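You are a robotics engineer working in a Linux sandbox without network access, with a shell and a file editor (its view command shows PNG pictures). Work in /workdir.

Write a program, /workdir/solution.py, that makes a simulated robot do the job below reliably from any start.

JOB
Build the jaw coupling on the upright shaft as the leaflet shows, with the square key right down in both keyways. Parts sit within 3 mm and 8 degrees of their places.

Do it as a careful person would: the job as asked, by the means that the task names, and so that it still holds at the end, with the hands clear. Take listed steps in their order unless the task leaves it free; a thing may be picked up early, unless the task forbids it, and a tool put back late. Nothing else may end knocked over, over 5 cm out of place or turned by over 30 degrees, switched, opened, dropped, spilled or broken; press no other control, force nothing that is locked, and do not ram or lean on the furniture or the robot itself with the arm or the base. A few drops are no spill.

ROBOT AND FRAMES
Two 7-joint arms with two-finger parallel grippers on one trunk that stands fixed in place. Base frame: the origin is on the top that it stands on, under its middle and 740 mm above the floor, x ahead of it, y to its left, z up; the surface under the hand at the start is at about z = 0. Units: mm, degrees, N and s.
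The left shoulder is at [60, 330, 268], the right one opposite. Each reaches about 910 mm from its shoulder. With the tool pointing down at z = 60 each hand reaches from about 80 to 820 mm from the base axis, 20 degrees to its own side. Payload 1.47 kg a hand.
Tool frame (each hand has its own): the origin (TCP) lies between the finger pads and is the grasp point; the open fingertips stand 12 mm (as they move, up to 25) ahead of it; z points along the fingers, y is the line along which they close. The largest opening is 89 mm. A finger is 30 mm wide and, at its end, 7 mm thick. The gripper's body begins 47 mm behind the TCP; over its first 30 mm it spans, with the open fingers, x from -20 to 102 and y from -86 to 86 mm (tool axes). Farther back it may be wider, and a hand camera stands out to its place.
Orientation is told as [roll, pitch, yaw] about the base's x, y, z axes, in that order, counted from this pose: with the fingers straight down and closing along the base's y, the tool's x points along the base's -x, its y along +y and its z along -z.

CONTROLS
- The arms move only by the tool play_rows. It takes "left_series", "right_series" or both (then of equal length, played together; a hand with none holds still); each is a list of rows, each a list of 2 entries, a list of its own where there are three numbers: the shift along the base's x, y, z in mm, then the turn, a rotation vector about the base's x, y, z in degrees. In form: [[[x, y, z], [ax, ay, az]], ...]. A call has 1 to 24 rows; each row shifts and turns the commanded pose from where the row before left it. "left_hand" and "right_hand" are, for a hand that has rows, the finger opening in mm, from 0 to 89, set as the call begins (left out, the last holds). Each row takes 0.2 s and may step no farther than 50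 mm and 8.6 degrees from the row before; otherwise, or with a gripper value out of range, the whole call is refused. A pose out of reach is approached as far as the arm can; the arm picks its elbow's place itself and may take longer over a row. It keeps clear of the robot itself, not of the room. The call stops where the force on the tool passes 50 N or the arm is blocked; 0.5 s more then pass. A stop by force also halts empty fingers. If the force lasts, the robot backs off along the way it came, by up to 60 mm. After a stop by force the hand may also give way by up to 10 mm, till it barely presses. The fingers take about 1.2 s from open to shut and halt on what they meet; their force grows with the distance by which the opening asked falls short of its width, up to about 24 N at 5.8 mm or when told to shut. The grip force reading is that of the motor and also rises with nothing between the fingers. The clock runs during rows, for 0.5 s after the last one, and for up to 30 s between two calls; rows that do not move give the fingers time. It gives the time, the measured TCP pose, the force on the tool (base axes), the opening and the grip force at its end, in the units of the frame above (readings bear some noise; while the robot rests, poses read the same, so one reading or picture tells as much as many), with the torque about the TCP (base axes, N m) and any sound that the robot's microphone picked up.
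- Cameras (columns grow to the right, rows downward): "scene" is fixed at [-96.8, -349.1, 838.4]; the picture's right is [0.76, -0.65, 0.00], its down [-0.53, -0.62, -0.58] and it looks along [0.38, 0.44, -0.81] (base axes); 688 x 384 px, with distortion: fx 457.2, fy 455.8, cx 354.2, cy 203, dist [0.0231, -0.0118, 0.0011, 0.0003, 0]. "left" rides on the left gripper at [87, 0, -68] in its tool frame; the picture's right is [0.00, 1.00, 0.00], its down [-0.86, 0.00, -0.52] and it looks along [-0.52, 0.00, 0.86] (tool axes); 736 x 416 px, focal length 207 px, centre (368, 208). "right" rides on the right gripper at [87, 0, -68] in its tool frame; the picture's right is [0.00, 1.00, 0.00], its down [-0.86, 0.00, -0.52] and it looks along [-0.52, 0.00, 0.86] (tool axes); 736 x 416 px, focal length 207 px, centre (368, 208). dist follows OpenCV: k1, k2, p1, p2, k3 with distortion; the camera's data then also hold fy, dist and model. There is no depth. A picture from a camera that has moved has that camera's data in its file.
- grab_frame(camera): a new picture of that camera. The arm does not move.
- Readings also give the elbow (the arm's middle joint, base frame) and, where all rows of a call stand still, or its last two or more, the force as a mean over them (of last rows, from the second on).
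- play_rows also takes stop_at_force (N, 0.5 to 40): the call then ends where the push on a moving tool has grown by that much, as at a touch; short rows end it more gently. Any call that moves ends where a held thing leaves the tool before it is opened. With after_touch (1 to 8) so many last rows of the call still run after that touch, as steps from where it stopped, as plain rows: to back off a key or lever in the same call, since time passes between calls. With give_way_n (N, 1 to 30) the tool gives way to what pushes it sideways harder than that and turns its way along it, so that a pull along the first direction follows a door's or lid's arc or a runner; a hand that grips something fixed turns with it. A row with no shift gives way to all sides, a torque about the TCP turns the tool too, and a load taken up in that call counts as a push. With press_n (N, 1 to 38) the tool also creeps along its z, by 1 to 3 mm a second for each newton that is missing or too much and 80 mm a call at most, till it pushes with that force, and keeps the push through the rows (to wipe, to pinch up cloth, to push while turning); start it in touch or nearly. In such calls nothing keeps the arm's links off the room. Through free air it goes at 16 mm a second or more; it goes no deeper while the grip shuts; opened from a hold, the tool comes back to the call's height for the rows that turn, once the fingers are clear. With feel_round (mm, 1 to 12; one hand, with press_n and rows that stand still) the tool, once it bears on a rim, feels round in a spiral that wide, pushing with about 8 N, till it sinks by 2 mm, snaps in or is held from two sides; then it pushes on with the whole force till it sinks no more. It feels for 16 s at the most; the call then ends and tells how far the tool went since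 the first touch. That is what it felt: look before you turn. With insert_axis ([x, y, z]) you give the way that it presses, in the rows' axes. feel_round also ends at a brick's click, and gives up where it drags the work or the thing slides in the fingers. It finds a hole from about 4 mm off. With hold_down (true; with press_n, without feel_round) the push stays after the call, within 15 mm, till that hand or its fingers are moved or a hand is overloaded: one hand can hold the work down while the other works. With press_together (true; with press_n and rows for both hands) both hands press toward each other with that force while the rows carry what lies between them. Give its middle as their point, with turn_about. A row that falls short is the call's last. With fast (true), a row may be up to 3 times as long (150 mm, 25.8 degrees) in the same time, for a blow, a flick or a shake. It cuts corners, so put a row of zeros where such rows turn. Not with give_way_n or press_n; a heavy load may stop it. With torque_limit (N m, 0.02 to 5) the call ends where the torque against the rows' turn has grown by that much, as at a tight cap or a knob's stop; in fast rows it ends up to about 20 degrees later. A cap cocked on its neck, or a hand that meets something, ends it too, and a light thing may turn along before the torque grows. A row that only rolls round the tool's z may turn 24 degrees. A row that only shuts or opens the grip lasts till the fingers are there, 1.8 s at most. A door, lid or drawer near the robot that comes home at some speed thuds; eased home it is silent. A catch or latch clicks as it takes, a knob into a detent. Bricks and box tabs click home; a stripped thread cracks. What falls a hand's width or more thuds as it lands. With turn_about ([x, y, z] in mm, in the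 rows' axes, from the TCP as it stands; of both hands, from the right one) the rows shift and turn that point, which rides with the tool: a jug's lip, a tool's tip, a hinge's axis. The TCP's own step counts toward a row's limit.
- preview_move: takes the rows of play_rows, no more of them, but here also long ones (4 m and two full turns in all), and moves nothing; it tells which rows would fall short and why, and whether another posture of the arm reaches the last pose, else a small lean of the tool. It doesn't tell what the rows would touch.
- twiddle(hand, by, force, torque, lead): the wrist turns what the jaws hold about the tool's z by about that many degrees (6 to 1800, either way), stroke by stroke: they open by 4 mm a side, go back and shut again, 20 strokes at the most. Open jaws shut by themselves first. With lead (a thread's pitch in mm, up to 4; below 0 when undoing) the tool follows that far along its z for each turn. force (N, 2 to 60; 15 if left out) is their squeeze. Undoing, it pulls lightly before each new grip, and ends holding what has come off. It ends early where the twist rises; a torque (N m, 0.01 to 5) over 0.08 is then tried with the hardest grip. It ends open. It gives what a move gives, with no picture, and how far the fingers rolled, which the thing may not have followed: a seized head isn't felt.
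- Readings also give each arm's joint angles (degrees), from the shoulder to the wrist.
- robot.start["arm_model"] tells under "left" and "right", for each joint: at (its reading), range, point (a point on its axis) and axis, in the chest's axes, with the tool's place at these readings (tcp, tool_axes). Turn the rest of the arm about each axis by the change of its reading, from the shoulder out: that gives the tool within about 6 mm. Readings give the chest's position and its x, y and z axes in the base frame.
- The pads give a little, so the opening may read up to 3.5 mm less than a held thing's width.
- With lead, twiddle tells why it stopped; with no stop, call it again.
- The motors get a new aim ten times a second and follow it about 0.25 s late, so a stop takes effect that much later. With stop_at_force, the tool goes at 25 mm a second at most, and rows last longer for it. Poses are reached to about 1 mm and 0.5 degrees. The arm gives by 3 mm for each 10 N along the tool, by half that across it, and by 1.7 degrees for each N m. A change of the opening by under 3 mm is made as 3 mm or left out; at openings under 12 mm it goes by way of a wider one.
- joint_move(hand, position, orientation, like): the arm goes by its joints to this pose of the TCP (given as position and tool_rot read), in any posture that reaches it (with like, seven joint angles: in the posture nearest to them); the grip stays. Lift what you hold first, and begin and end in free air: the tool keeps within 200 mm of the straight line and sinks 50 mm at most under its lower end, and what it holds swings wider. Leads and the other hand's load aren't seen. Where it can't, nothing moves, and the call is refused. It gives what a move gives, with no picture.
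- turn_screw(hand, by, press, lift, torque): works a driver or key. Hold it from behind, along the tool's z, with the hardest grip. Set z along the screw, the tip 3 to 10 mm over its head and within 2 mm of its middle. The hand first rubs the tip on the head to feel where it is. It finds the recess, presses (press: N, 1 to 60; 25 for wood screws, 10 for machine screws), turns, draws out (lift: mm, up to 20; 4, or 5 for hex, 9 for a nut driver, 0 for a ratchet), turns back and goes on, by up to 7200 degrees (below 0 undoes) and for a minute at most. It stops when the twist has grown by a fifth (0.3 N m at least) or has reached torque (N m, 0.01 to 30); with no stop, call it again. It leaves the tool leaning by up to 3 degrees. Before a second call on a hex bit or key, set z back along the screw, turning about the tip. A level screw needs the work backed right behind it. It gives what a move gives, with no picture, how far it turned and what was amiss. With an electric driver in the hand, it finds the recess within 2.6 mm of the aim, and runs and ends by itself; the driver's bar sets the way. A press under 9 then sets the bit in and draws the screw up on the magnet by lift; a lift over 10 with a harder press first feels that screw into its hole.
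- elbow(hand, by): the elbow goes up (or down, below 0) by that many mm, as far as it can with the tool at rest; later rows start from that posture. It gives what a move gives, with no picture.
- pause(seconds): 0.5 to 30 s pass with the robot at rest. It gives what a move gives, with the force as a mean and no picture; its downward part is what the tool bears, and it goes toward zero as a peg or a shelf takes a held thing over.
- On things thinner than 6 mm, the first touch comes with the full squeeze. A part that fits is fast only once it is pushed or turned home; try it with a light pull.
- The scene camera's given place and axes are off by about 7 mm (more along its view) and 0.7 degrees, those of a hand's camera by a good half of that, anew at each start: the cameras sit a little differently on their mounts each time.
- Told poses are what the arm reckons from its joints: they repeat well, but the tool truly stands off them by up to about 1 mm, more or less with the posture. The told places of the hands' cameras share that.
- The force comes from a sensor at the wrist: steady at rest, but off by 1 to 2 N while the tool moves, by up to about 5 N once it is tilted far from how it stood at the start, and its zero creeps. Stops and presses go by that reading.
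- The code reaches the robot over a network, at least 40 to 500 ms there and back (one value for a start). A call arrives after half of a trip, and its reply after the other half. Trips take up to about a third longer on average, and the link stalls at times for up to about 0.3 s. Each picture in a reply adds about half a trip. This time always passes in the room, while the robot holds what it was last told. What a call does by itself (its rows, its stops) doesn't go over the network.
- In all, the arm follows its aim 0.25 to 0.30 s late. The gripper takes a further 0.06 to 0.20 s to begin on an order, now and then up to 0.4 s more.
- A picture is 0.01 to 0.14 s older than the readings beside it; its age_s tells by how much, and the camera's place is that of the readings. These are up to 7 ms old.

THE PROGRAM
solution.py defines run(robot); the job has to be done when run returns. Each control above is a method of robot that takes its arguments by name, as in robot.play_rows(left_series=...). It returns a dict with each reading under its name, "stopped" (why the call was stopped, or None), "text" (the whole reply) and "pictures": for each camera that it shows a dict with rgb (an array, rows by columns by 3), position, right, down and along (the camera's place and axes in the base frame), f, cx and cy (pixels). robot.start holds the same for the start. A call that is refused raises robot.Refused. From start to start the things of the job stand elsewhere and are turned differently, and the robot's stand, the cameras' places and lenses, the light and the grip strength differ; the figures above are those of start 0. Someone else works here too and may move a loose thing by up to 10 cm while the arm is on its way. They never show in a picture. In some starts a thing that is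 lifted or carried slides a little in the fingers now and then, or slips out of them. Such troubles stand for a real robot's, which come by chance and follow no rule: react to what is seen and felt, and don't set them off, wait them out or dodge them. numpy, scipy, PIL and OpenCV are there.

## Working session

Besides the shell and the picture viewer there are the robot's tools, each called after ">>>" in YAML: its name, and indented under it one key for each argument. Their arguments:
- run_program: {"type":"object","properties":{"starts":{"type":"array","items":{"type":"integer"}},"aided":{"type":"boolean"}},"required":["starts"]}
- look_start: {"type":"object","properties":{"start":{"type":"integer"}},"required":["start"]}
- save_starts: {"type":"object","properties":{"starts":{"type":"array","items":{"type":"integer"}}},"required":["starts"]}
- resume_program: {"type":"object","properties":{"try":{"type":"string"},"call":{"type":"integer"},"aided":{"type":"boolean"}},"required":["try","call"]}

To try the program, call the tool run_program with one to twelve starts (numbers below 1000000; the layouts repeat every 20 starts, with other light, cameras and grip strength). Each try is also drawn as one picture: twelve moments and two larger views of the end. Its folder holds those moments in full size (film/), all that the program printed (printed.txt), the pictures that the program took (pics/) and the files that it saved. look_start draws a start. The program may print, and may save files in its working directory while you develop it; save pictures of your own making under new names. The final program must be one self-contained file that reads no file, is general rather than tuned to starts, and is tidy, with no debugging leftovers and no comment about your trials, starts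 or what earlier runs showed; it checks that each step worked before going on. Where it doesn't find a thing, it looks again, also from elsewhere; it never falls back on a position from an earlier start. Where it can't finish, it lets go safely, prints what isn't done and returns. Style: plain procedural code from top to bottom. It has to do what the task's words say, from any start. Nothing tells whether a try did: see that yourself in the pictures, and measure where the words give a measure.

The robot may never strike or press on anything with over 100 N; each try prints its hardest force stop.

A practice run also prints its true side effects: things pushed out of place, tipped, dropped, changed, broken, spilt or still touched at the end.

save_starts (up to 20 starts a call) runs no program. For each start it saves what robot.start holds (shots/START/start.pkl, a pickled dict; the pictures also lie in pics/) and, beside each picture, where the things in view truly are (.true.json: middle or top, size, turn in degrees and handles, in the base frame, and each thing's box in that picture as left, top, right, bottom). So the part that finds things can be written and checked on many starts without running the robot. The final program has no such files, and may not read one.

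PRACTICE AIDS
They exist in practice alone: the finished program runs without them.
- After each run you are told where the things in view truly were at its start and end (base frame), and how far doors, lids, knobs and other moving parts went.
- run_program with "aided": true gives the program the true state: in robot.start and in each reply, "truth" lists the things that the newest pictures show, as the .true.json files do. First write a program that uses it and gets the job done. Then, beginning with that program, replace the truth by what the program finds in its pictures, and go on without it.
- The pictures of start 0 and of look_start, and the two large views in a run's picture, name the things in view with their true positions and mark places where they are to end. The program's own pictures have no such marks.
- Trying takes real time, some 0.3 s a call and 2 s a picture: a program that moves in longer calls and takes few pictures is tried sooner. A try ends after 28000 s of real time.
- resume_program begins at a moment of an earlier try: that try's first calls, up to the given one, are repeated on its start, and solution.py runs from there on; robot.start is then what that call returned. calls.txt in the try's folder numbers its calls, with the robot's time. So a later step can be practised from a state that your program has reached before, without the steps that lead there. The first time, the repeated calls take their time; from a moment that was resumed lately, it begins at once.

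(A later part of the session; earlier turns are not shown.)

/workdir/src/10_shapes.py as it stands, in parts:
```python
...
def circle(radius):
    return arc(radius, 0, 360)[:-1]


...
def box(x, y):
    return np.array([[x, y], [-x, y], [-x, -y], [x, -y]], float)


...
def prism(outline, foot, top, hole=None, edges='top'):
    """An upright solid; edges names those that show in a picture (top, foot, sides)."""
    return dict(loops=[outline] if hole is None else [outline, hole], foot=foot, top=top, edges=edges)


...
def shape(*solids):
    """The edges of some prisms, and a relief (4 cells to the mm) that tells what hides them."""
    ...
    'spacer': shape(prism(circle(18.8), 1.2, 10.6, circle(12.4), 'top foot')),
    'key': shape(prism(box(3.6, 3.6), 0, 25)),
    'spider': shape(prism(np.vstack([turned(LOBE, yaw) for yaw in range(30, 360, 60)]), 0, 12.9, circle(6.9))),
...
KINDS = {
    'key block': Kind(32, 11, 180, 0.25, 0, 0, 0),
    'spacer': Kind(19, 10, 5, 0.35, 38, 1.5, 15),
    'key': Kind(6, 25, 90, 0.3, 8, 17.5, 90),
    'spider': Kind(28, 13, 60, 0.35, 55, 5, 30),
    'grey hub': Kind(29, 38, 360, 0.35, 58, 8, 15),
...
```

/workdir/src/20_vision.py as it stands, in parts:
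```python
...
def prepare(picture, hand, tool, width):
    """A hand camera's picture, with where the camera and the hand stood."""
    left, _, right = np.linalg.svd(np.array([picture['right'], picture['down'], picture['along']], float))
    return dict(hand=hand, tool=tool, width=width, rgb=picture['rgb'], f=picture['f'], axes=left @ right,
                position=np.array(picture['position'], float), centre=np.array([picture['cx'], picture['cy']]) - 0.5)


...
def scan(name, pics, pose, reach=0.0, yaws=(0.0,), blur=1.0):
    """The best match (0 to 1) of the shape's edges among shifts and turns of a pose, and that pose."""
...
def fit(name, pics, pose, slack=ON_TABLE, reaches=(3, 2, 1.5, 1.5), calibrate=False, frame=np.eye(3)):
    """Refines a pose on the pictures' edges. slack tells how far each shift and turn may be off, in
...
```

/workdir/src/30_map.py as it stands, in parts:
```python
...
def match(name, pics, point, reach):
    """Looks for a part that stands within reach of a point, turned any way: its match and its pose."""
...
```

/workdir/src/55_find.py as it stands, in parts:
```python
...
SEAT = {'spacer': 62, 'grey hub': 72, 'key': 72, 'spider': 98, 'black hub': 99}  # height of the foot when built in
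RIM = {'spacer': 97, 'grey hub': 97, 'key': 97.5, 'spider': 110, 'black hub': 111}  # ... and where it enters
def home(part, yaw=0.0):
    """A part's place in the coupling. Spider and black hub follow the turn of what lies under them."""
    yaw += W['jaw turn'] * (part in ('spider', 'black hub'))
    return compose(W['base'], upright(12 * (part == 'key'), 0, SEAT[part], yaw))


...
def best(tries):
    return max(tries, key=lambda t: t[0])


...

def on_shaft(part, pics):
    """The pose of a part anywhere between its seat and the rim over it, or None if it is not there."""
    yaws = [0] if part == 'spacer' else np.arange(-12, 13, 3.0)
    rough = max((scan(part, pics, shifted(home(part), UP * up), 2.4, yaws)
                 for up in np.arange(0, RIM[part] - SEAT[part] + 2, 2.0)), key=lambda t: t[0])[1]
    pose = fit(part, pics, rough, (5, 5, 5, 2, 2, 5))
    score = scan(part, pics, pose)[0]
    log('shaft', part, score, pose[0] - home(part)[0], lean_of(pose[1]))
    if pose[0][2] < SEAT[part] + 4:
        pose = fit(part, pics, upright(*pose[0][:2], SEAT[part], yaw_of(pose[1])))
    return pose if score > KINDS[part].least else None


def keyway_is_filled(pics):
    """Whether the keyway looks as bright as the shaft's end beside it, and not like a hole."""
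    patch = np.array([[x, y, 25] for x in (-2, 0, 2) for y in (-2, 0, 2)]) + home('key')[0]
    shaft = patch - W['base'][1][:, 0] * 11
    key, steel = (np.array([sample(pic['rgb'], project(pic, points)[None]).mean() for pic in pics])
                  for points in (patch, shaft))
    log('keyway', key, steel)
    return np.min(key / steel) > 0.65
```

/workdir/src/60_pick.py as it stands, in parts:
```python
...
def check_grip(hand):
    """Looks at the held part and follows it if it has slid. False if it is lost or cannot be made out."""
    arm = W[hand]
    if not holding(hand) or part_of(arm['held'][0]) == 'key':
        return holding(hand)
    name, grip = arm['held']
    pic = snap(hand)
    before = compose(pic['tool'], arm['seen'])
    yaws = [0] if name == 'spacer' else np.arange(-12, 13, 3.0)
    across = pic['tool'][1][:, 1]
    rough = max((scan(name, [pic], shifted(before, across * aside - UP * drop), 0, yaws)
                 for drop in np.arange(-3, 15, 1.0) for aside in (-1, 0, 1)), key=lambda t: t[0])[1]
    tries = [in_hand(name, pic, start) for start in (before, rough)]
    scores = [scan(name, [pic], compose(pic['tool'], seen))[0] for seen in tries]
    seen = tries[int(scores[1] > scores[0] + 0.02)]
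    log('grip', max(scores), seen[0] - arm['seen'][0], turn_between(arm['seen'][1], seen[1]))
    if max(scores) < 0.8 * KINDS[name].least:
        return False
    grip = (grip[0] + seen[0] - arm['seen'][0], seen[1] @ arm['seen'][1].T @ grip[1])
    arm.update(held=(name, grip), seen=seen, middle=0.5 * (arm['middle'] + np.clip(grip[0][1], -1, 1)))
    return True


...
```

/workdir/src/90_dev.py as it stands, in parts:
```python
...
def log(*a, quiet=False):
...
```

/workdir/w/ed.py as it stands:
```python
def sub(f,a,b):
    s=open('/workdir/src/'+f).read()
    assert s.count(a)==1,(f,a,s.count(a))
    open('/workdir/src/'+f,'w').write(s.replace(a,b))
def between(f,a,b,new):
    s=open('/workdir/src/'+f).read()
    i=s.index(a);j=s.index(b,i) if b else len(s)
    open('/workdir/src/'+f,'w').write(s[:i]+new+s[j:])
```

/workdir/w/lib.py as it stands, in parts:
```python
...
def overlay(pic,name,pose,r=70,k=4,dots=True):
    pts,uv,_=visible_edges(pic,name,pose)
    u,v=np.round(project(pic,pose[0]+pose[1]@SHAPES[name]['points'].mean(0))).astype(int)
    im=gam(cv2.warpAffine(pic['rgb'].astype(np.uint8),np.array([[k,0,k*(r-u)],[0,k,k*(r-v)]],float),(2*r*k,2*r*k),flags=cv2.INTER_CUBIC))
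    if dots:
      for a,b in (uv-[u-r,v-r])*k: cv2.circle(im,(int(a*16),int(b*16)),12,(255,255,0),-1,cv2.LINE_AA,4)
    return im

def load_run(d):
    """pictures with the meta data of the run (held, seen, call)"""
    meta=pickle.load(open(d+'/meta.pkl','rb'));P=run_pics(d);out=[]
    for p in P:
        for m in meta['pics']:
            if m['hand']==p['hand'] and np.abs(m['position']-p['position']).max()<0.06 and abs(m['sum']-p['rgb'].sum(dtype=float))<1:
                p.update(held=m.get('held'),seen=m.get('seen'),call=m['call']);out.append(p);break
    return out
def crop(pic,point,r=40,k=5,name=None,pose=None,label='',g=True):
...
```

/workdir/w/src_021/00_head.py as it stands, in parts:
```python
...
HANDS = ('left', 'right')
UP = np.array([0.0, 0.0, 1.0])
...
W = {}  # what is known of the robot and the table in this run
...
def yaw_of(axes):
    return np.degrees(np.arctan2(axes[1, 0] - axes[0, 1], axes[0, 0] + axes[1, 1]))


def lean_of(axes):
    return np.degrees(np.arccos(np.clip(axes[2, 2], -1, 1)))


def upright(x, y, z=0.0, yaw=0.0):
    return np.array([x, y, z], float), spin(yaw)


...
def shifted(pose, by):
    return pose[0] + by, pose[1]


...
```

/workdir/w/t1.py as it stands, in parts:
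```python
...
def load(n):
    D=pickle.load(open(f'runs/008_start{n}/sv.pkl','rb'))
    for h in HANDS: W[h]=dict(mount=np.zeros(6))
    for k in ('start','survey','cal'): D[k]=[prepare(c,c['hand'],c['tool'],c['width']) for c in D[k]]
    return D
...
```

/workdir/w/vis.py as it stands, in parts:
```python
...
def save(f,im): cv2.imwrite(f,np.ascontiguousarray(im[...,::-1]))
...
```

>>> run_program:
  starts: [211,212,213,214,215,216,217,218,219,221,223,227]

```text
start 211: the program ran to its end; ended at 601 s after 409 calls; force stops 0; side effects: none; picture: runs/029_start211/film.png
truly, at the start (base frame, mm): brass spacer middle [227.0, 5.0, 5.0], turned 34.0 degrees; grey jaw hub middle [228.0, 248.0, 19.0], turned 2.0 degrees; square key middle [435.0, 130.0, 13.0], turned 152.0 degrees; red spider middle [303.0, -224.0, 7.0], turned 122.0 degrees; black jaw hub middle [449.0, 12.0, 19.0], turned 53.0 degrees; key block middle [405.0, 250.0, 6.0], turned -90.0 degrees; leaflet middle [707.0, 87.0, 133.0], turned -87.0 degrees
truly, at the end (base frame, mm): grey jaw hub middle [335.0, 100.0, 91.0], turned -88.0 degrees; red spider middle [334.0, 100.0, 105.0], turned 152.0 degrees; black jaw hub middle [334.0, 100.0, 118.0], turned -87.0 degrees; key block middle [405.0, 250.0, 6.0], turned -90.0 degrees
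136 !! play_rows the held thing left the tool; the commanded p () (229,249,74) -> (274,119,118)
248 !! play_rows the held thing left the tool; the commanded p () (302,-224,72) -> (326,6.5,124)
331 !! play_rows the held thing left the tool; the commanded p () (447,12,82) -> (423,30,87)
The coupling is built.

start 212: the program ran to its end; ended at 347 s after 252 calls; force stops 0; side effects: none; picture: runs/029_start212/film.png
truly, at the start (base frame, mm): brass spacer middle [472.0, -139.0, 5.0], turned -86.0 degrees; grey jaw hub middle [371.0, 181.0, 19.0], turned -49.0 degrees; square key middle [257.0, 51.0, 13.0], turned 149.0 degrees; red spider middle [407.0, -261.0, 7.0], turned -134.0 degrees; black jaw hub middle [210.0, -116.0, 19.0], turned 22.0 degrees; key block middle [405.0, 50.0, 6.0], turned -90.0 degrees; leaflet middle [651.0, -201.0, 133.0], turned -103.0 degrees
truly, at the end (base frame, mm): grey jaw hub middle [335.0, -100.0, 91.0], turned -91.0 degrees; square key middle [323.0, -100.0, 85.0], turned 87.0 degrees; red spider middle [335.0, -100.0, 105.0], turned -91.0 degrees; black jaw hub middle [335.0, -99.0, 118.0], turned -91.0 degrees
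The coupling is built.

start 213: the program ran to its end; ended at 745 s after 442 calls; force stops 0; side effects: none; picture: runs/029_start213/film.png
truly, at the start (base frame, mm): brass spacer middle [472.0, -58.0, 5.0], turned -57.0 degrees; grey jaw hub middle [346.0, 226.0, 19.0], turned -103.0 degrees; square key middle [351.0, 162.0, 13.0], turned 98.0 degrees; red spider middle [364.0, -274.0, 7.0], turned -71.0 degrees; black jaw hub middle [420.0, -172.0, 19.0], turned 57.0 degrees; key block middle [405.0, 150.0, 6.0], turned -90.0 degrees; leaflet middle [680.0, -78.0, 133.0], turned -97.0 degrees
truly, at the end (base frame, mm): brass spacer middle [335.0, 0.0, 67.0], turned -59.0 degrees; grey jaw hub middle [335.0, 0.0, 91.0], turned -90.0 degrees; red spider middle [335.0, -1.0, 105.0], turned 90.0 degrees; black jaw hub middle [335.0, -1.0, 118.0], turned -90.0 degrees; key block middle [405.0, 150.0, 6.0], turned -90.0 degrees
65 !! play_rows the held thing left the tool; the commanded p () (472,-58,71) -> (472,-58,71)
162 !! play_rows the held thing left the tool; the commanded p () (351,161,87) -> (328,32,166)
318 !! play_rows the held thing left the tool; the commanded p () (300,-155,72) -> (328,-32,151)
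The coupling is built.

start 214: the program ran to its end; ended at 444 s after 275 calls; force stops 0; side effects: none; picture: runs/029_start214/film.png
truly, at the start (base frame, mm): brass spacer middle [478.0, -67.0, 5.0], turned 4.0 degrees; grey jaw hub middle [410.0, 170.0, 19.0], turned -22.0 degrees; square key middle [441.0, -4.0, 13.0], turned 115.0 degrees; red spider middle [208.0, -147.0, 7.0], turned 83.0 degrees; black jaw hub middle [281.0, -243.0, 19.0], turned 1.0 degrees; key block middle [405.0, 50.0, 6.0], turned -90.0 degrees; leaflet middle [693.0, -198.0, 133.0], turned -84.0 degrees
truly, at the end (base frame, mm): brass spacer middle [335.0, -100.0, 67.0], turned 24.0 degrees; grey jaw hub middle [335.0, -100.0, 91.0], turned -89.0 degrees; red spider middle [335.0, -100.0, 105.0], turned 90.0 degrees; black jaw hub middle [336.0, -99.0, 118.0], turned -90.0 degrees
The coupling is built.

start 215: the program ran to its end; ended at 495 s after 280 calls; force stops 0; side effects: none; picture: runs/029_start215/film.png
truly, at the start (base frame, mm): brass spacer middle [214.0, -291.0, 5.0], turned -115.0 degrees; grey jaw hub middle [237.0, -140.0, 19.0], turned 2.0 degrees; square key middle [450.0, -141.0, 13.0], turned -164.0 degrees; red spider middle [493.0, -475.0, 7.0], turned 8.0 degrees; black jaw hub middle [475.0, -215.0, 19.0], turned -155.0 degrees; key block middle [405.0, -100.0, 6.0], turned -90.0 degrees
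truly, at the end (base frame, mm): brass spacer middle [335.0, -250.0, 67.0], turned -138.0 degrees; grey jaw hub middle [335.0, -250.0, 91.0], turned -89.0 degrees; red spider middle [335.0, -249.0, 105.0], turned 31.0 degrees; black jaw hub middle [336.0, -250.0, 118.0], turned -89.0 degrees
The coupling is built.

start 216: the program ran to its end; ended at 445 s after 272 calls; force stops 0; side effects: none; picture: runs/029_start216/film.png
truly, at the start (base frame, mm): brass spacer middle [307.0, -162.0, 5.0], turned -118.0 degrees; grey jaw hub middle [493.0, 238.0, 19.0], turned -21.0 degrees; square key middle [306.0, 176.0, 13.0], turned -54.0 degrees; red spider middle [176.0, 15.0, 7.0], turned -10.0 degrees; black jaw hub middle [216.0, -286.0, 19.0], turned 49.0 degrees; key block middle [289.0, 145.0, 6.0], turned -69.0 degrees; leaflet middle [629.0, -36.0, 133.0], turned -83.0 degrees
truly, at the end (base frame, mm): brass spacer middle [335.0, 0.0, 67.0], turned -90.0 degrees; grey jaw hub middle [335.0, 0.0, 91.0], turned -91.0 degrees; red spider middle [336.0, 0.0, 105.0], turned 30.0 degrees; black jaw hub middle [337.0, 0.0, 118.0], turned -90.0 degrees; key block middle [289.0, 145.0, 6.0], turned -69.0 degrees
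The coupling is built.

start 217: the program ran to its end; ended at 646 s after 433 calls; force stops 0; side effects: none; picture: runs/029_start217/film.png
truly, at the start (base frame, mm): brass spacer middle [265.0, 153.0, 5.0], turned 8.0 degrees; grey jaw hub middle [145.0, 88.0, 19.0], turned 56.0 degrees; square key middle [254.0, 12.0, 4.0], turned 102.0 degrees; red spider middle [449.0, -180.0, 7.0], turned -80.0 degrees; black jaw hub middle [321.0, -134.0, 19.0], turned -35.0 degrees; key block middle [405.0, 150.0, 6.0], turned -90.0 degrees
truly, at the end (base frame, mm): brass spacer middle [335.0, 0.0, 67.0], turned 2.0 degrees; grey jaw hub middle [335.0, 0.0, 91.0], turned -90.0 degrees; red spider middle [335.0, -1.0, 105.0], turned -90.0 degrees; black jaw hub middle [336.0, -1.0, 118.0], turned -90.0 degrees; key block middle [405.0, 150.0, 6.0], turned -90.0 degrees
The coupling is built.

start 218: the program ran to its end; ended at 373 s after 266 calls; force stops 0; side effects: none; picture: runs/029_start218/film.png
truly, at the start (base frame, mm): brass spacer middle [294.0, 115.0, 5.0], turned -147.0 degrees; grey jaw hub middle [110.0, -4.0, 19.0], turned 76.0 degrees; square key middle [414.0, 149.0, 13.0], turned 107.0 degrees; red spider middle [218.0, -192.0, 7.0], turned -132.0 degrees; black jaw hub middle [473.0, -151.0, 19.0], turned 22.0 degrees; key block middle [355.0, 100.0, 6.0], turned -90.0 degrees; leaflet middle [656.0, -68.0, 133.0], turned -84.0 degrees
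truly, at the end (base frame, mm): brass spacer middle [285.0, -50.0, 67.0], turned -132.0 degrees; grey jaw hub middle [285.0, -50.0, 91.0], turned -91.0 degrees; red spider middle [285.0, -50.0, 105.0], turned -91.0 degrees; black jaw hub middle [285.0, -49.0, 118.0], turned -90.0 degrees
The coupling is built.

start 219: the program ran to its end; ended at 328 s after 248 calls; force stops 0; side effects: none; picture: runs/029_start219/film.png
truly, at the start (base frame, mm): brass spacer middle [354.0, -122.0, 5.0], turned -17.0 degrees; grey jaw hub middle [322.0, 201.0, 19.0], turned -64.0 degrees; square key middle [470.0, 205.0, 13.0], turned 133.0 degrees; red spider middle [283.0, -162.0, 7.0], turned -76.0 degrees; black jaw hub middle [179.0, -59.0, 19.0], turned -36.0 degrees; key block middle [405.0, 150.0, 6.0], turned -90.0 degrees; leaflet middle [614.0, -93.0, 133.0], turned -87.0 degrees
truly, at the end (base frame, mm): brass spacer middle [335.0, 0.0, 67.0], turned 6.0 degrees; grey jaw hub middle [335.0, 0.0, 91.0], turned -90.0 degrees; red spider middle [336.0, 0.0, 105.0], turned -90.0 degrees; black jaw hub middle [336.0, 1.0, 118.0], turned -90.0 degrees
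The coupling is built.

start 221: the program ran to its end; ended at 936 s after 549 calls; force stops 0; side effects: none; picture: runs/029_start221/film.png
truly, at the start (base frame, mm): brass spacer middle [180.0, -374.0, 5.0], turned -7.0 degrees; grey jaw hub middle [135.0, -192.0, 19.0], turned -79.0 degrees; square key middle [235.0, -135.0, 13.0], turned 77.0 degrees; red spider middle [301.0, -395.0, 7.0], turned 140.0 degrees; black jaw hub middle [384.0, -581.0, 19.0], turned 82.0 degrees; key block middle [355.0, -100.0, 6.0], turned -90.0 degrees; leaflet middle [624.0, -336.0, 133.0], turned -91.0 degrees
truly, at the end (base frame, mm): grey jaw hub middle [285.0, -250.0, 91.0], turned -90.0 degrees; red spider middle [286.0, -250.0, 105.0], turned -149.0 degrees; black jaw hub middle [286.0, -250.0, 118.0], turned -89.0 degrees; leaflet middle [624.0, -336.0, 133.0], turned -91.0 degrees
164 !! play_rows the held thing left the tool; the commanded p () (136,-190,76) -> (220,-245,112)
233 !! play_rows the held thing left the tool; the commanded p () (416,-376,41) -> (415,-376,75)
440 !! play_rows the held thing left the tool; the commanded p () (384,-582,83) -> (352,-474,87)
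469 !! play_rows the held thing left the tool; the commanded p () (376,-499,82) -> (342,-410,87)
The coupling is built.

start 223: the program ran to its end; ended at 605 s after 383 calls; force stops 0; side effects: none; picture: runs/029_start223/film.png
truly, at the start (base frame, mm): brass spacer middle [98.0, -42.0, 5.0], turned 164.0 degrees; grey jaw hub middle [183.0, 270.0, 19.0], turned 69.0 degrees; square key middle [393.0, 183.0, 13.0], turned -24.0 degrees; red spider middle [397.0, -21.0, 7.0], turned 56.0 degrees; black jaw hub middle [211.0, -257.0, 19.0], turned 105.0 degrees; key block middle [355.0, 100.0, 6.0], turned -90.0 degrees; leaflet middle [581.0, -21.0, 133.0], turned -97.0 degrees
truly, at the end (base frame, mm): brass spacer middle [285.0, -50.0, 67.0], turned 102.0 degrees; grey jaw hub middle [285.0, -50.0, 91.0], turned -92.0 degrees; red spider middle [284.0, -49.0, 105.0], turned 88.0 degrees; black jaw hub middle [284.0, -49.0, 118.0], turned -92.0 degrees
176 !! play_rows the held thing left the tool; the commanded p () (188,90,42) -> (188,91,74)
177 !! play_rows the held thing left the tool; the commanded p () (188,91,74) -> (188,92,78)
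The coupling is built.

start 227: the program ran to its end; ended at 531 s after 350 calls; force stops 0; side effects: none; picture: runs/029_start227/film.png
truly, at the start (base frame, mm): brass spacer middle [127.0, -26.0, 5.0], turned -2.0 degrees; grey jaw hub middle [314.0, 104.0, 19.0], turned -23.0 degrees; square key middle [153.0, -85.0, 13.0], turned 67.0 degrees; red spider middle [256.0, -490.0, 7.0], turned -55.0 degrees; black jaw hub middle [79.0, -201.0, 19.0], turned 136.0 degrees; leaflet middle [489.0, -187.0, 133.0], turned -78.0 degrees; key block middle [305.0, -50.0, 6.0], turned -90.0 degrees
truly, at the end (base frame, mm): brass spacer middle [235.0, -200.0, 67.0], turned -46.0 degrees; grey jaw hub middle [235.0, -200.0, 91.0], turned -90.0 degrees; square key middle [223.0, -200.0, 85.0], turned 1.0 degrees; red spider middle [235.0, -201.0, 105.0], turned 31.0 degrees; black jaw hub middle [235.0, -201.0, 118.0], turned -89.0 degrees; leaflet middle [489.0, -187.0, 133.0], turned -78.0 degrees
The coupling is built.
```

```bash
cd /workdir && grep -H " keyway " runs/*/log.txt | sed 's/[(),]/ /g' | awk '{a=$3/$5;b=$4/$6; m=(a<b?a:b); if (m<0.74) printf "%s %s: %s/%s %s/%s -> %.2f %.2f\n",$1,$2,$3,$5,$4,$6,a,b}'; grep -c keyway runs/*/log.txt | awk -F: '{s+=$2} END{print s}'
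```

```text
runs/013_start83/log.txt:257 keyway: 255/255 110/151 -> 1.00 0.73
runs/013_start90/log.txt:197 keyway: 255/255 94/144 -> 1.00 0.65
runs/015_start83/log.txt:366 keyway: 255/255 112/159 -> 1.00 0.70
runs/015_start97/log.txt:286 keyway: 253/252 90/124 -> 1.00 0.73
runs/020_start117/log.txt:230 keyway: 244/241 98/134 -> 1.01 0.73
runs/020_start97/log.txt:304 keyway: 254/253 98/134 -> 1.00 0.73
runs/021_start130/log.txt:248 keyway: 251/254 104/151 -> 0.99 0.69
runs/021_start131/log.txt:323 keyway: 210/255 6.0/142 -> 0.82 0.04
runs/022_start146/log.txt:176 keyway: 232/230 92/126 -> 1.01 0.73
runs/026_start150/log.txt:169 keyway: 254/255 88/125 -> 1.00 0.70
runs/026_start159/log.txt:163 keyway: 254/254 135/186 -> 1.00 0.73
runs/028_start206/log.txt:180 keyway: 222/234 84/122 -> 0.95 0.69
runs/029_start213/log.txt:177 keyway: 211/255 9.3/146 -> 0.83 0.06
runs/029_start217/log.txt:351 keyway: 241/238 98/135 -> 1.01 0.73
runs/029_start218/log.txt:178 keyway: 255/254 125/170 -> 1.00 0.74
runs/029_start223/log.txt:255 keyway: 240/239 108/148 -> 1.00 0.73
82
```

```bash
cd /workdir && sed -i 's/return np.min(key \/ steel) > 0.65/return np.min(key \/ steel) > 0.4/' src/55_find.py && cat > w/h1.py <<'EOF'
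import glob,re,collections
D=collections.defaultdict(list)
for f in glob.glob('/workdir/runs/0[12]*/log.txt'):
    n=int(f.split('/')[-2][:3])
    if n<18: continue
    last=None
    for l in open(f):
        m=re.match(r'\d+ (shaft|find) ([a-z ]+) (-?[\d.]+)',l)
        if m: D[m[1],m[2]].append(float(m[3]))
        m=re.match(r'\d+ took . ([a-z ]+) ',l)
        if m: last=m[1]
        m=re.match(r'\d+ grip (-?[\d.]+)',l)
        if m: D['grip',last].append(float(m[1]))
for k in sorted(D,key=str):
    v=sorted(D[k]);print(k,len(v),'median',v[len(v)//2],[x for x in v if 0.15<x<0.45][-22:])
EOF
python3 w/h1.py
```

```text
('find', 'black hub') 110 median 0.55 [0.18, 0.22, 0.23, 0.23]
('find', 'grey hub') 119 median 0.53 [0.24, 0.24, 0.26, 0.32]
('find', 'key') 76 median 0.51 [0.2, 0.37, 0.38, 0.4, 0.4, 0.41, 0.42, 0.42, 0.42, 0.43, 0.43, 0.43, 0.44, 0.44, 0.44]
('find', 'lying black hub') 24 median 0.2 [0.16, 0.18, 0.18, 0.19, 0.2, 0.21, 0.22, 0.22, 0.26]
('find', 'lying grey hub') 43 median 0.19 [0.16, 0.16, 0.18, 0.19, 0.19, 0.2, 0.2, 0.2, 0.2, 0.21, 0.21, 0.22, 0.22, 0.24, 0.28, 0.3, 0.36, 0.39, 0.41, 0.42, 0.43, 0.44]
('find', 'lying key') 24 median 0.58 [0.2, 0.21, 0.23, 0.25, 0.31, 0.31, 0.32, 0.33]
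('find', 'spacer') 131 median 0.73 [0.16, 0.16, 0.2, 0.27, 0.3, 0.4, 0.4, 0.41, 0.42]
('find', 'spider') 98 median 0.76 [0.17, 0.18, 0.38]
('find', 'upturned black hub') 13 median 0.52 []
('find', 'upturned grey hub') 7 median 0.25 [0.25]
('grip', 'black hub') 64 median 0.55 []
('grip', 'grey hub') 77 median 0.47 [0.39, 0.4, 0.4, 0.4, 0.41, 0.41, 0.41, 0.42, 0.42, 0.42, 0.42, 0.42, 0.42, 0.43, 0.43, 0.43, 0.43, 0.44, 0.44, 0.44, 0.44, 0.44]
('grip', 'spacer') 73 median 0.57 [0.37]
('grip', 'spider') 65 median 0.53 [0.39, 0.4, 0.41, 0.41, 0.43, 0.44, 0.44]
('shaft', 'black hub') 64 median 0.62 []
('shaft', 'grey hub') 149 median 0.58 [0.22, 0.24, 0.25, 0.44]
('shaft', 'spacer') 75 median 0.43 [0.42, 0.42, 0.42, 0.42, 0.42, 0.42, 0.43, 0.43, 0.43, 0.43, 0.43, 0.43, 0.43, 0.43, 0.43, 0.44, 0.44, 0.44, 0.44, 0.44, 0.44, 0.44]
('shaft', 'spider') 66 median 0.76 [0.21, 0.23]
```

```bash
cd /workdir && grep -H " shaft spacer" runs/01[89]*/log.txt runs/02*/log.txt | awk '$4<0.40' | sort -k4 -n | cut -c1-100; cat > w/h2.py <<'EOF'
exec(open('w/lib.py').read())
def log(*a,**k):pass
ims=[]
for run,call in (('027_start161',283),('027_start131',115),('022_start144',85),('027_start163',78)):
    P=load_run('runs/'+run);pics=[p for p in P if p['call']<=call and p['tag'][0]=='look_at'][-2:];W['jaw turn']=0
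    print(run,[round(scan('spacer',[p],home('spacer'),1.2)[0],2) for p in pics])
    ims+=[overlay(p,'spacer',home('spacer'),50,3) for p in pics]
save('w/a.png',mosaic(ims,4))
EOF
python3 w/h2.py
```

```text
runs/027_start161/log.txt:122 shaft spacer 0.17 (2.8,-1.9,-2.4) 2.1
runs/027_start165/log.txt:102 shaft spacer 0.17 (-0.5,0.4,17) 3.0
runs/027_start163/log.txt:78 shaft spacer 0.22 (0,0.3,19) 1.8
runs/021_start120/log.txt:78 shaft spacer 0.24 (1.8,-1.2,-1.3) 0.32
runs/018_start105/log.txt:84 shaft spacer 0.35 (0.5,0.2,-0.4) 1.2
runs/027_start131/log.txt:115 shaft spacer 0.36 (-0.3,-0.1,0.7) 3.0
runs/027_start161/log.txt:283 shaft spacer 0.36 (0,0,0.5) 1.8
runs/022_start144/log.txt:85 shaft spacer 0.38 (-0.2,0.2,1.0) 2.8
runs/027_start175/log.txt:172 shaft spacer 0.38 (0.8,0.2,1.2) 0.22
runs/021_start125/log.txt:215 shaft spacer 0.39 (0.1,-0.1,0.6) 1.1
runs/022_start141/log.txt:125 shaft spacer 0.39 (0.4,0.2,0.1) 1.0
027_start161 [0.33, 0.38]
027_start131 [0.28, 0.45]
022_start144 [0.37, 0.43]
027_start163 [0.16, 0.17]
```

View /workdir/w/a.png

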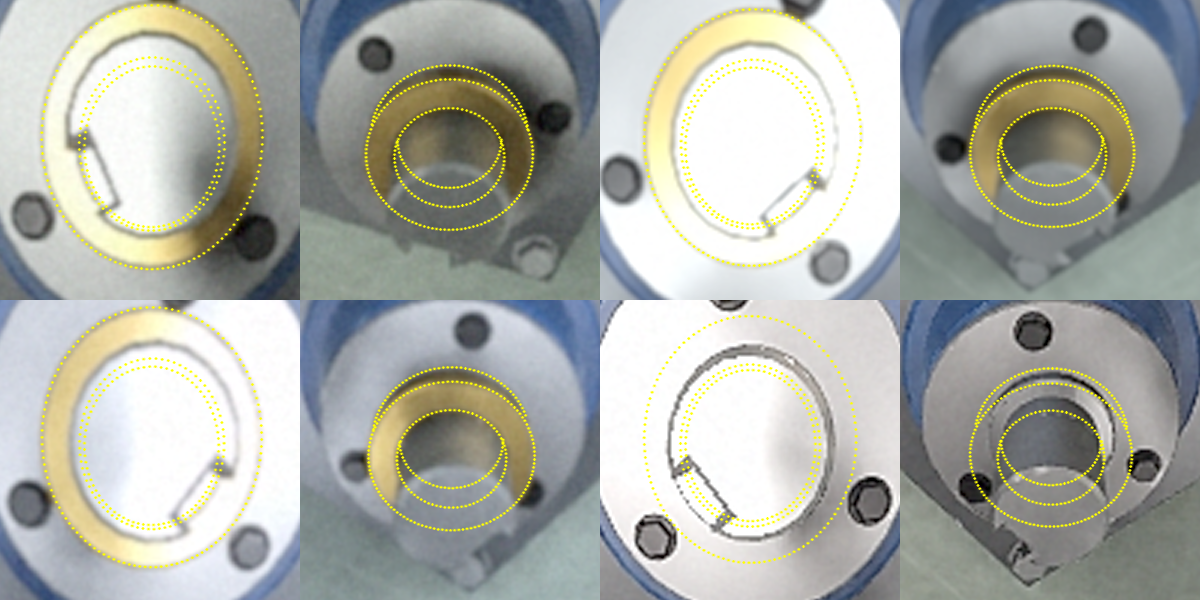

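```bash
cd /workdir && python3 - <<'EOF'
exec(open('/workdir/w/ed.py').read())
sub('10_shapes.py',"""    'key': shape(prism(box(3.6""","""    'spacer on shaft': shape(prism(circle(18.8), 1.2, 10.6, edges='top foot'), prism(circle(12), 11, 36, edges='')),
    'key': shape(prism(box(3.6""")
between('55_find.py',"def on_shaft(","def keyway_is_filled",'''def on_shaft(part, pics):
    """The pose of a part anywhere between its seat and the rim over it, or None if it is not there."""
    name, yaws = ('spacer on shaft', [0]) if part == 'spacer' else (part, np.arange(-12, 13, 3.0))
    rough = best(scan(name, pics, shifted(home(part), UP * up), 2.4, yaws)
                 for up in np.arange(0, RIM[part] - SEAT[part] + 2, 2.0))[1]
    pose = fit(name, pics, rough, (5, 5, 5, 2, 2, 5))
    score = scan(name, pics, pose)[0]
    log('shaft', part, score, pose[0] - home(part)[0], lean_of(pose[1]))
    if pose[0][2] < SEAT[part] + 4:
        pose = fit(name, pics, upright(*pose[0][:2], SEAT[part], yaw_of(pose[1])))
    return pose if score > KINDS[part].least else None


''')
sub('60_pick.py',"""    rough = max((scan(name, [pic], shifted(before, across * aside - UP * drop), 0, yaws)
                 for drop in np.arange(-3, 15, 1.0) for aside in (-1, 0, 1)), key=lambda t: t[0])[1]
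""","""    rough = best(scan(name, [pic], shifted(before, across * aside - UP * drop), 0, yaws)
                 for drop in np.arange(-3, 15, 1.0) for aside in (-1, 0, 1))[1]
""")
EOF
cat > w/h3.py <<'EOF'
exec(open('w/lib.py').read())
import re
out=[]
def log(*a,**k):out.append(a)
rows=[]
for f in sorted(glob.glob('runs/01[89]*/log.txt')+glob.glob('runs/02*/log.txt')):
    L=[l for l in open(f) if ' shaft spacer' in l]
    if not L: continue
    d=os.path.dirname(f);meta=pickle.load(open(d+'/meta.pkl','rb'))
    for h in HANDS: W[h]['mount']=meta['mount'][h]
    W['base']=meta['base'];W['jaw turn']=0
    files=sorted(x for x in glob.glob(d+'/pics/*.png') if 'scene' not in x and not os.path.basename(x).startswith('000'))
    for l in L:
        call=int(l.split()[0]);ms=[m for m in meta['pics'] if m['call']<=call][-2:];pics=[]
        for m in ms:
            for x in files:
                j=json.load(open(x[:-4]+'.json'))
                if np.abs(np.array(j['position'])-m['position']).max()<0.06:
                    c=vis.load(x)
                    if abs(c['rgb'].sum(dtype=float)-m['sum'])<1: pics.append(prepare(c,m['hand'],m['tool'],m['width']));break
        if len(pics)<2: continue
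        on_shaft('spacer',pics);rows.append((round(float(out[-1][2]),2),float(l.split()[3]),round(float(out[-1][3][2]),1),d[5:]))
rows.sort()
for r in rows[:12]:print(r)
print(len(rows),rows[len(rows)//2],'z',sorted(r[2] for r in rows[4:])[::6],max(r[2] for r in rows[4:]))
EOF
python3 w/h3.py
```

```text
(0.15, 0.17, 36.6, '027_start161')
(0.2, 0.17, -3.9, '027_start165')
(0.22, 0.22, -1.8, '027_start163')
(0.23, 0.24, -0.3, '021_start120')
(0.52, 0.5, 30.4, '021_start125')
(0.58, 0.38, 0.3, '027_start175')
(0.59, 0.35, -0.7, '018_start105')
(0.59, 0.36, 0.5, '027_start131')
(0.59, 0.4, -0.5, '020_start101')
(0.63, 0.36, 0.0, '027_start161')
(0.63, 0.43, 0.1, '021_start131')
(0.63, 0.46, -0.1, '022_start142')
75 (0.67, 0.45, -0.7, '029_start216') z [-2.3, -0.6, -0.4, -0.3, -0.1, 0.0, -0.0, 0.1, 0.3, 0.4, 0.6, 0.9] 30.4
```

```bash
cd /workdir && cat > w/h4.py <<'EOF'
exec(open('w/lib.py').read())
import re
ims=[]
for run,call in (('022_start146',134),('028_start202',204),('028_start206',137),('022_start142',135),('026_start158',96),('029_start218',97),('029_start216',152),('029_start214',162)):
    L=open('runs/'+run+'/log.txt').read().split('\n');i=[k for k,l in enumerate(L) if l.startswith('%d again'%call)][0]
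    print(run,' | '.join(L[i-1:i+4]))
    m=[re.match(r'\d+ find ([a-z ]+) [\d.]+ \(([-\d.]+),([-\d.]+)\) ([-\d.]+)',l) for l in L[:i]];m=[x for x in m if x][-1]
    P=load_run('runs/'+run);p=[p for p in P if p['call']==call][0];pose=upright(float(m[2]),float(m[3]),0,float(m[4]))
    r,k=(20,8) if 'key' in m[1] else (80,2)
    ims.append(crop(p,pose[0]+[0,0,20],r,k,m[1],pose,run[4:]))
save('w/a.png',mosaic(ims,4))
EOF
python3 w/h4.py
```

```text
022_start146 129 find key 0.55 (292,8.6) 22.1 | 134 again 0.15 (0,0,0) | 142 find key 0.56 (292,8.6) 21.7 | 147 again 0.49 (0,0,0) | 150 again 0.39 (0,0,0)
028_start202 199 find key 0.54 (252,-13) 35.4 | 204 again 0.15 (0,-1.2,0) | 211 find key 0.51 (251,-13) 36.2 | 216 again 0.32 (0,1.2,0) | 219 again 0.34 (1.2,-1.2,0)
028_start206 131 find key 0.53 (293,9.7) 113.6 | 137 again 0.16 (0,0,0) | 145 find key 0.49 (293,9.9) 22.1 | 151 again 0.52 (0,-1.2,0) | 154 again 0.39 (0,0,0)
022_start142 130 find key 0.54 (252,-13) 37.2 | 135 again 0.06 (0,0,0) | 142 find key 0.52 (252,-13) 36.4 | 147 again 0.44 (1.2,0,0) | 150 again 0.32 (0,-1.2,0)
026_start158 91 find grey hub 0.55 (110,-4.1) -13.9 | 96 again 0.11 (0,0,0) | 105 find grey hub 0.52 (110,-4.2) -13.8 | 110 again 0.53 (0,0,0) | 113 again 0.54 (0,0,0)
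029_start218 92 find grey hub 0.53 (111,-4.3) -14.0 | 97 again 0.07 (0,0,0) | 105 find grey hub 0.52 (110,-4.0) -13.6 | 110 again 0.52 (0,0,0) | 113 again 0.55 (0,0,0)
029_start216 147 find key 0.53 (306,176) 36.1 | 152 again 0.19 (0,1.2,0) | 155 again 0.24 (-1.2,1.2,0) | 157 took l key (0,0,0) 8.0 (0.3,-0.4,42) | 164 over (0.1,0.7,0.4)
029_start214 157 find key 0.55 (441,-3.7) 115.6 | 162 again 0.22 (0,0,0) | 165 again 0.44 (0,0,0) | 167 took r key (0,0,0) 8.2 (0.2,-0.1,42) | 174 over (-0.2,0.2,0.1)
```

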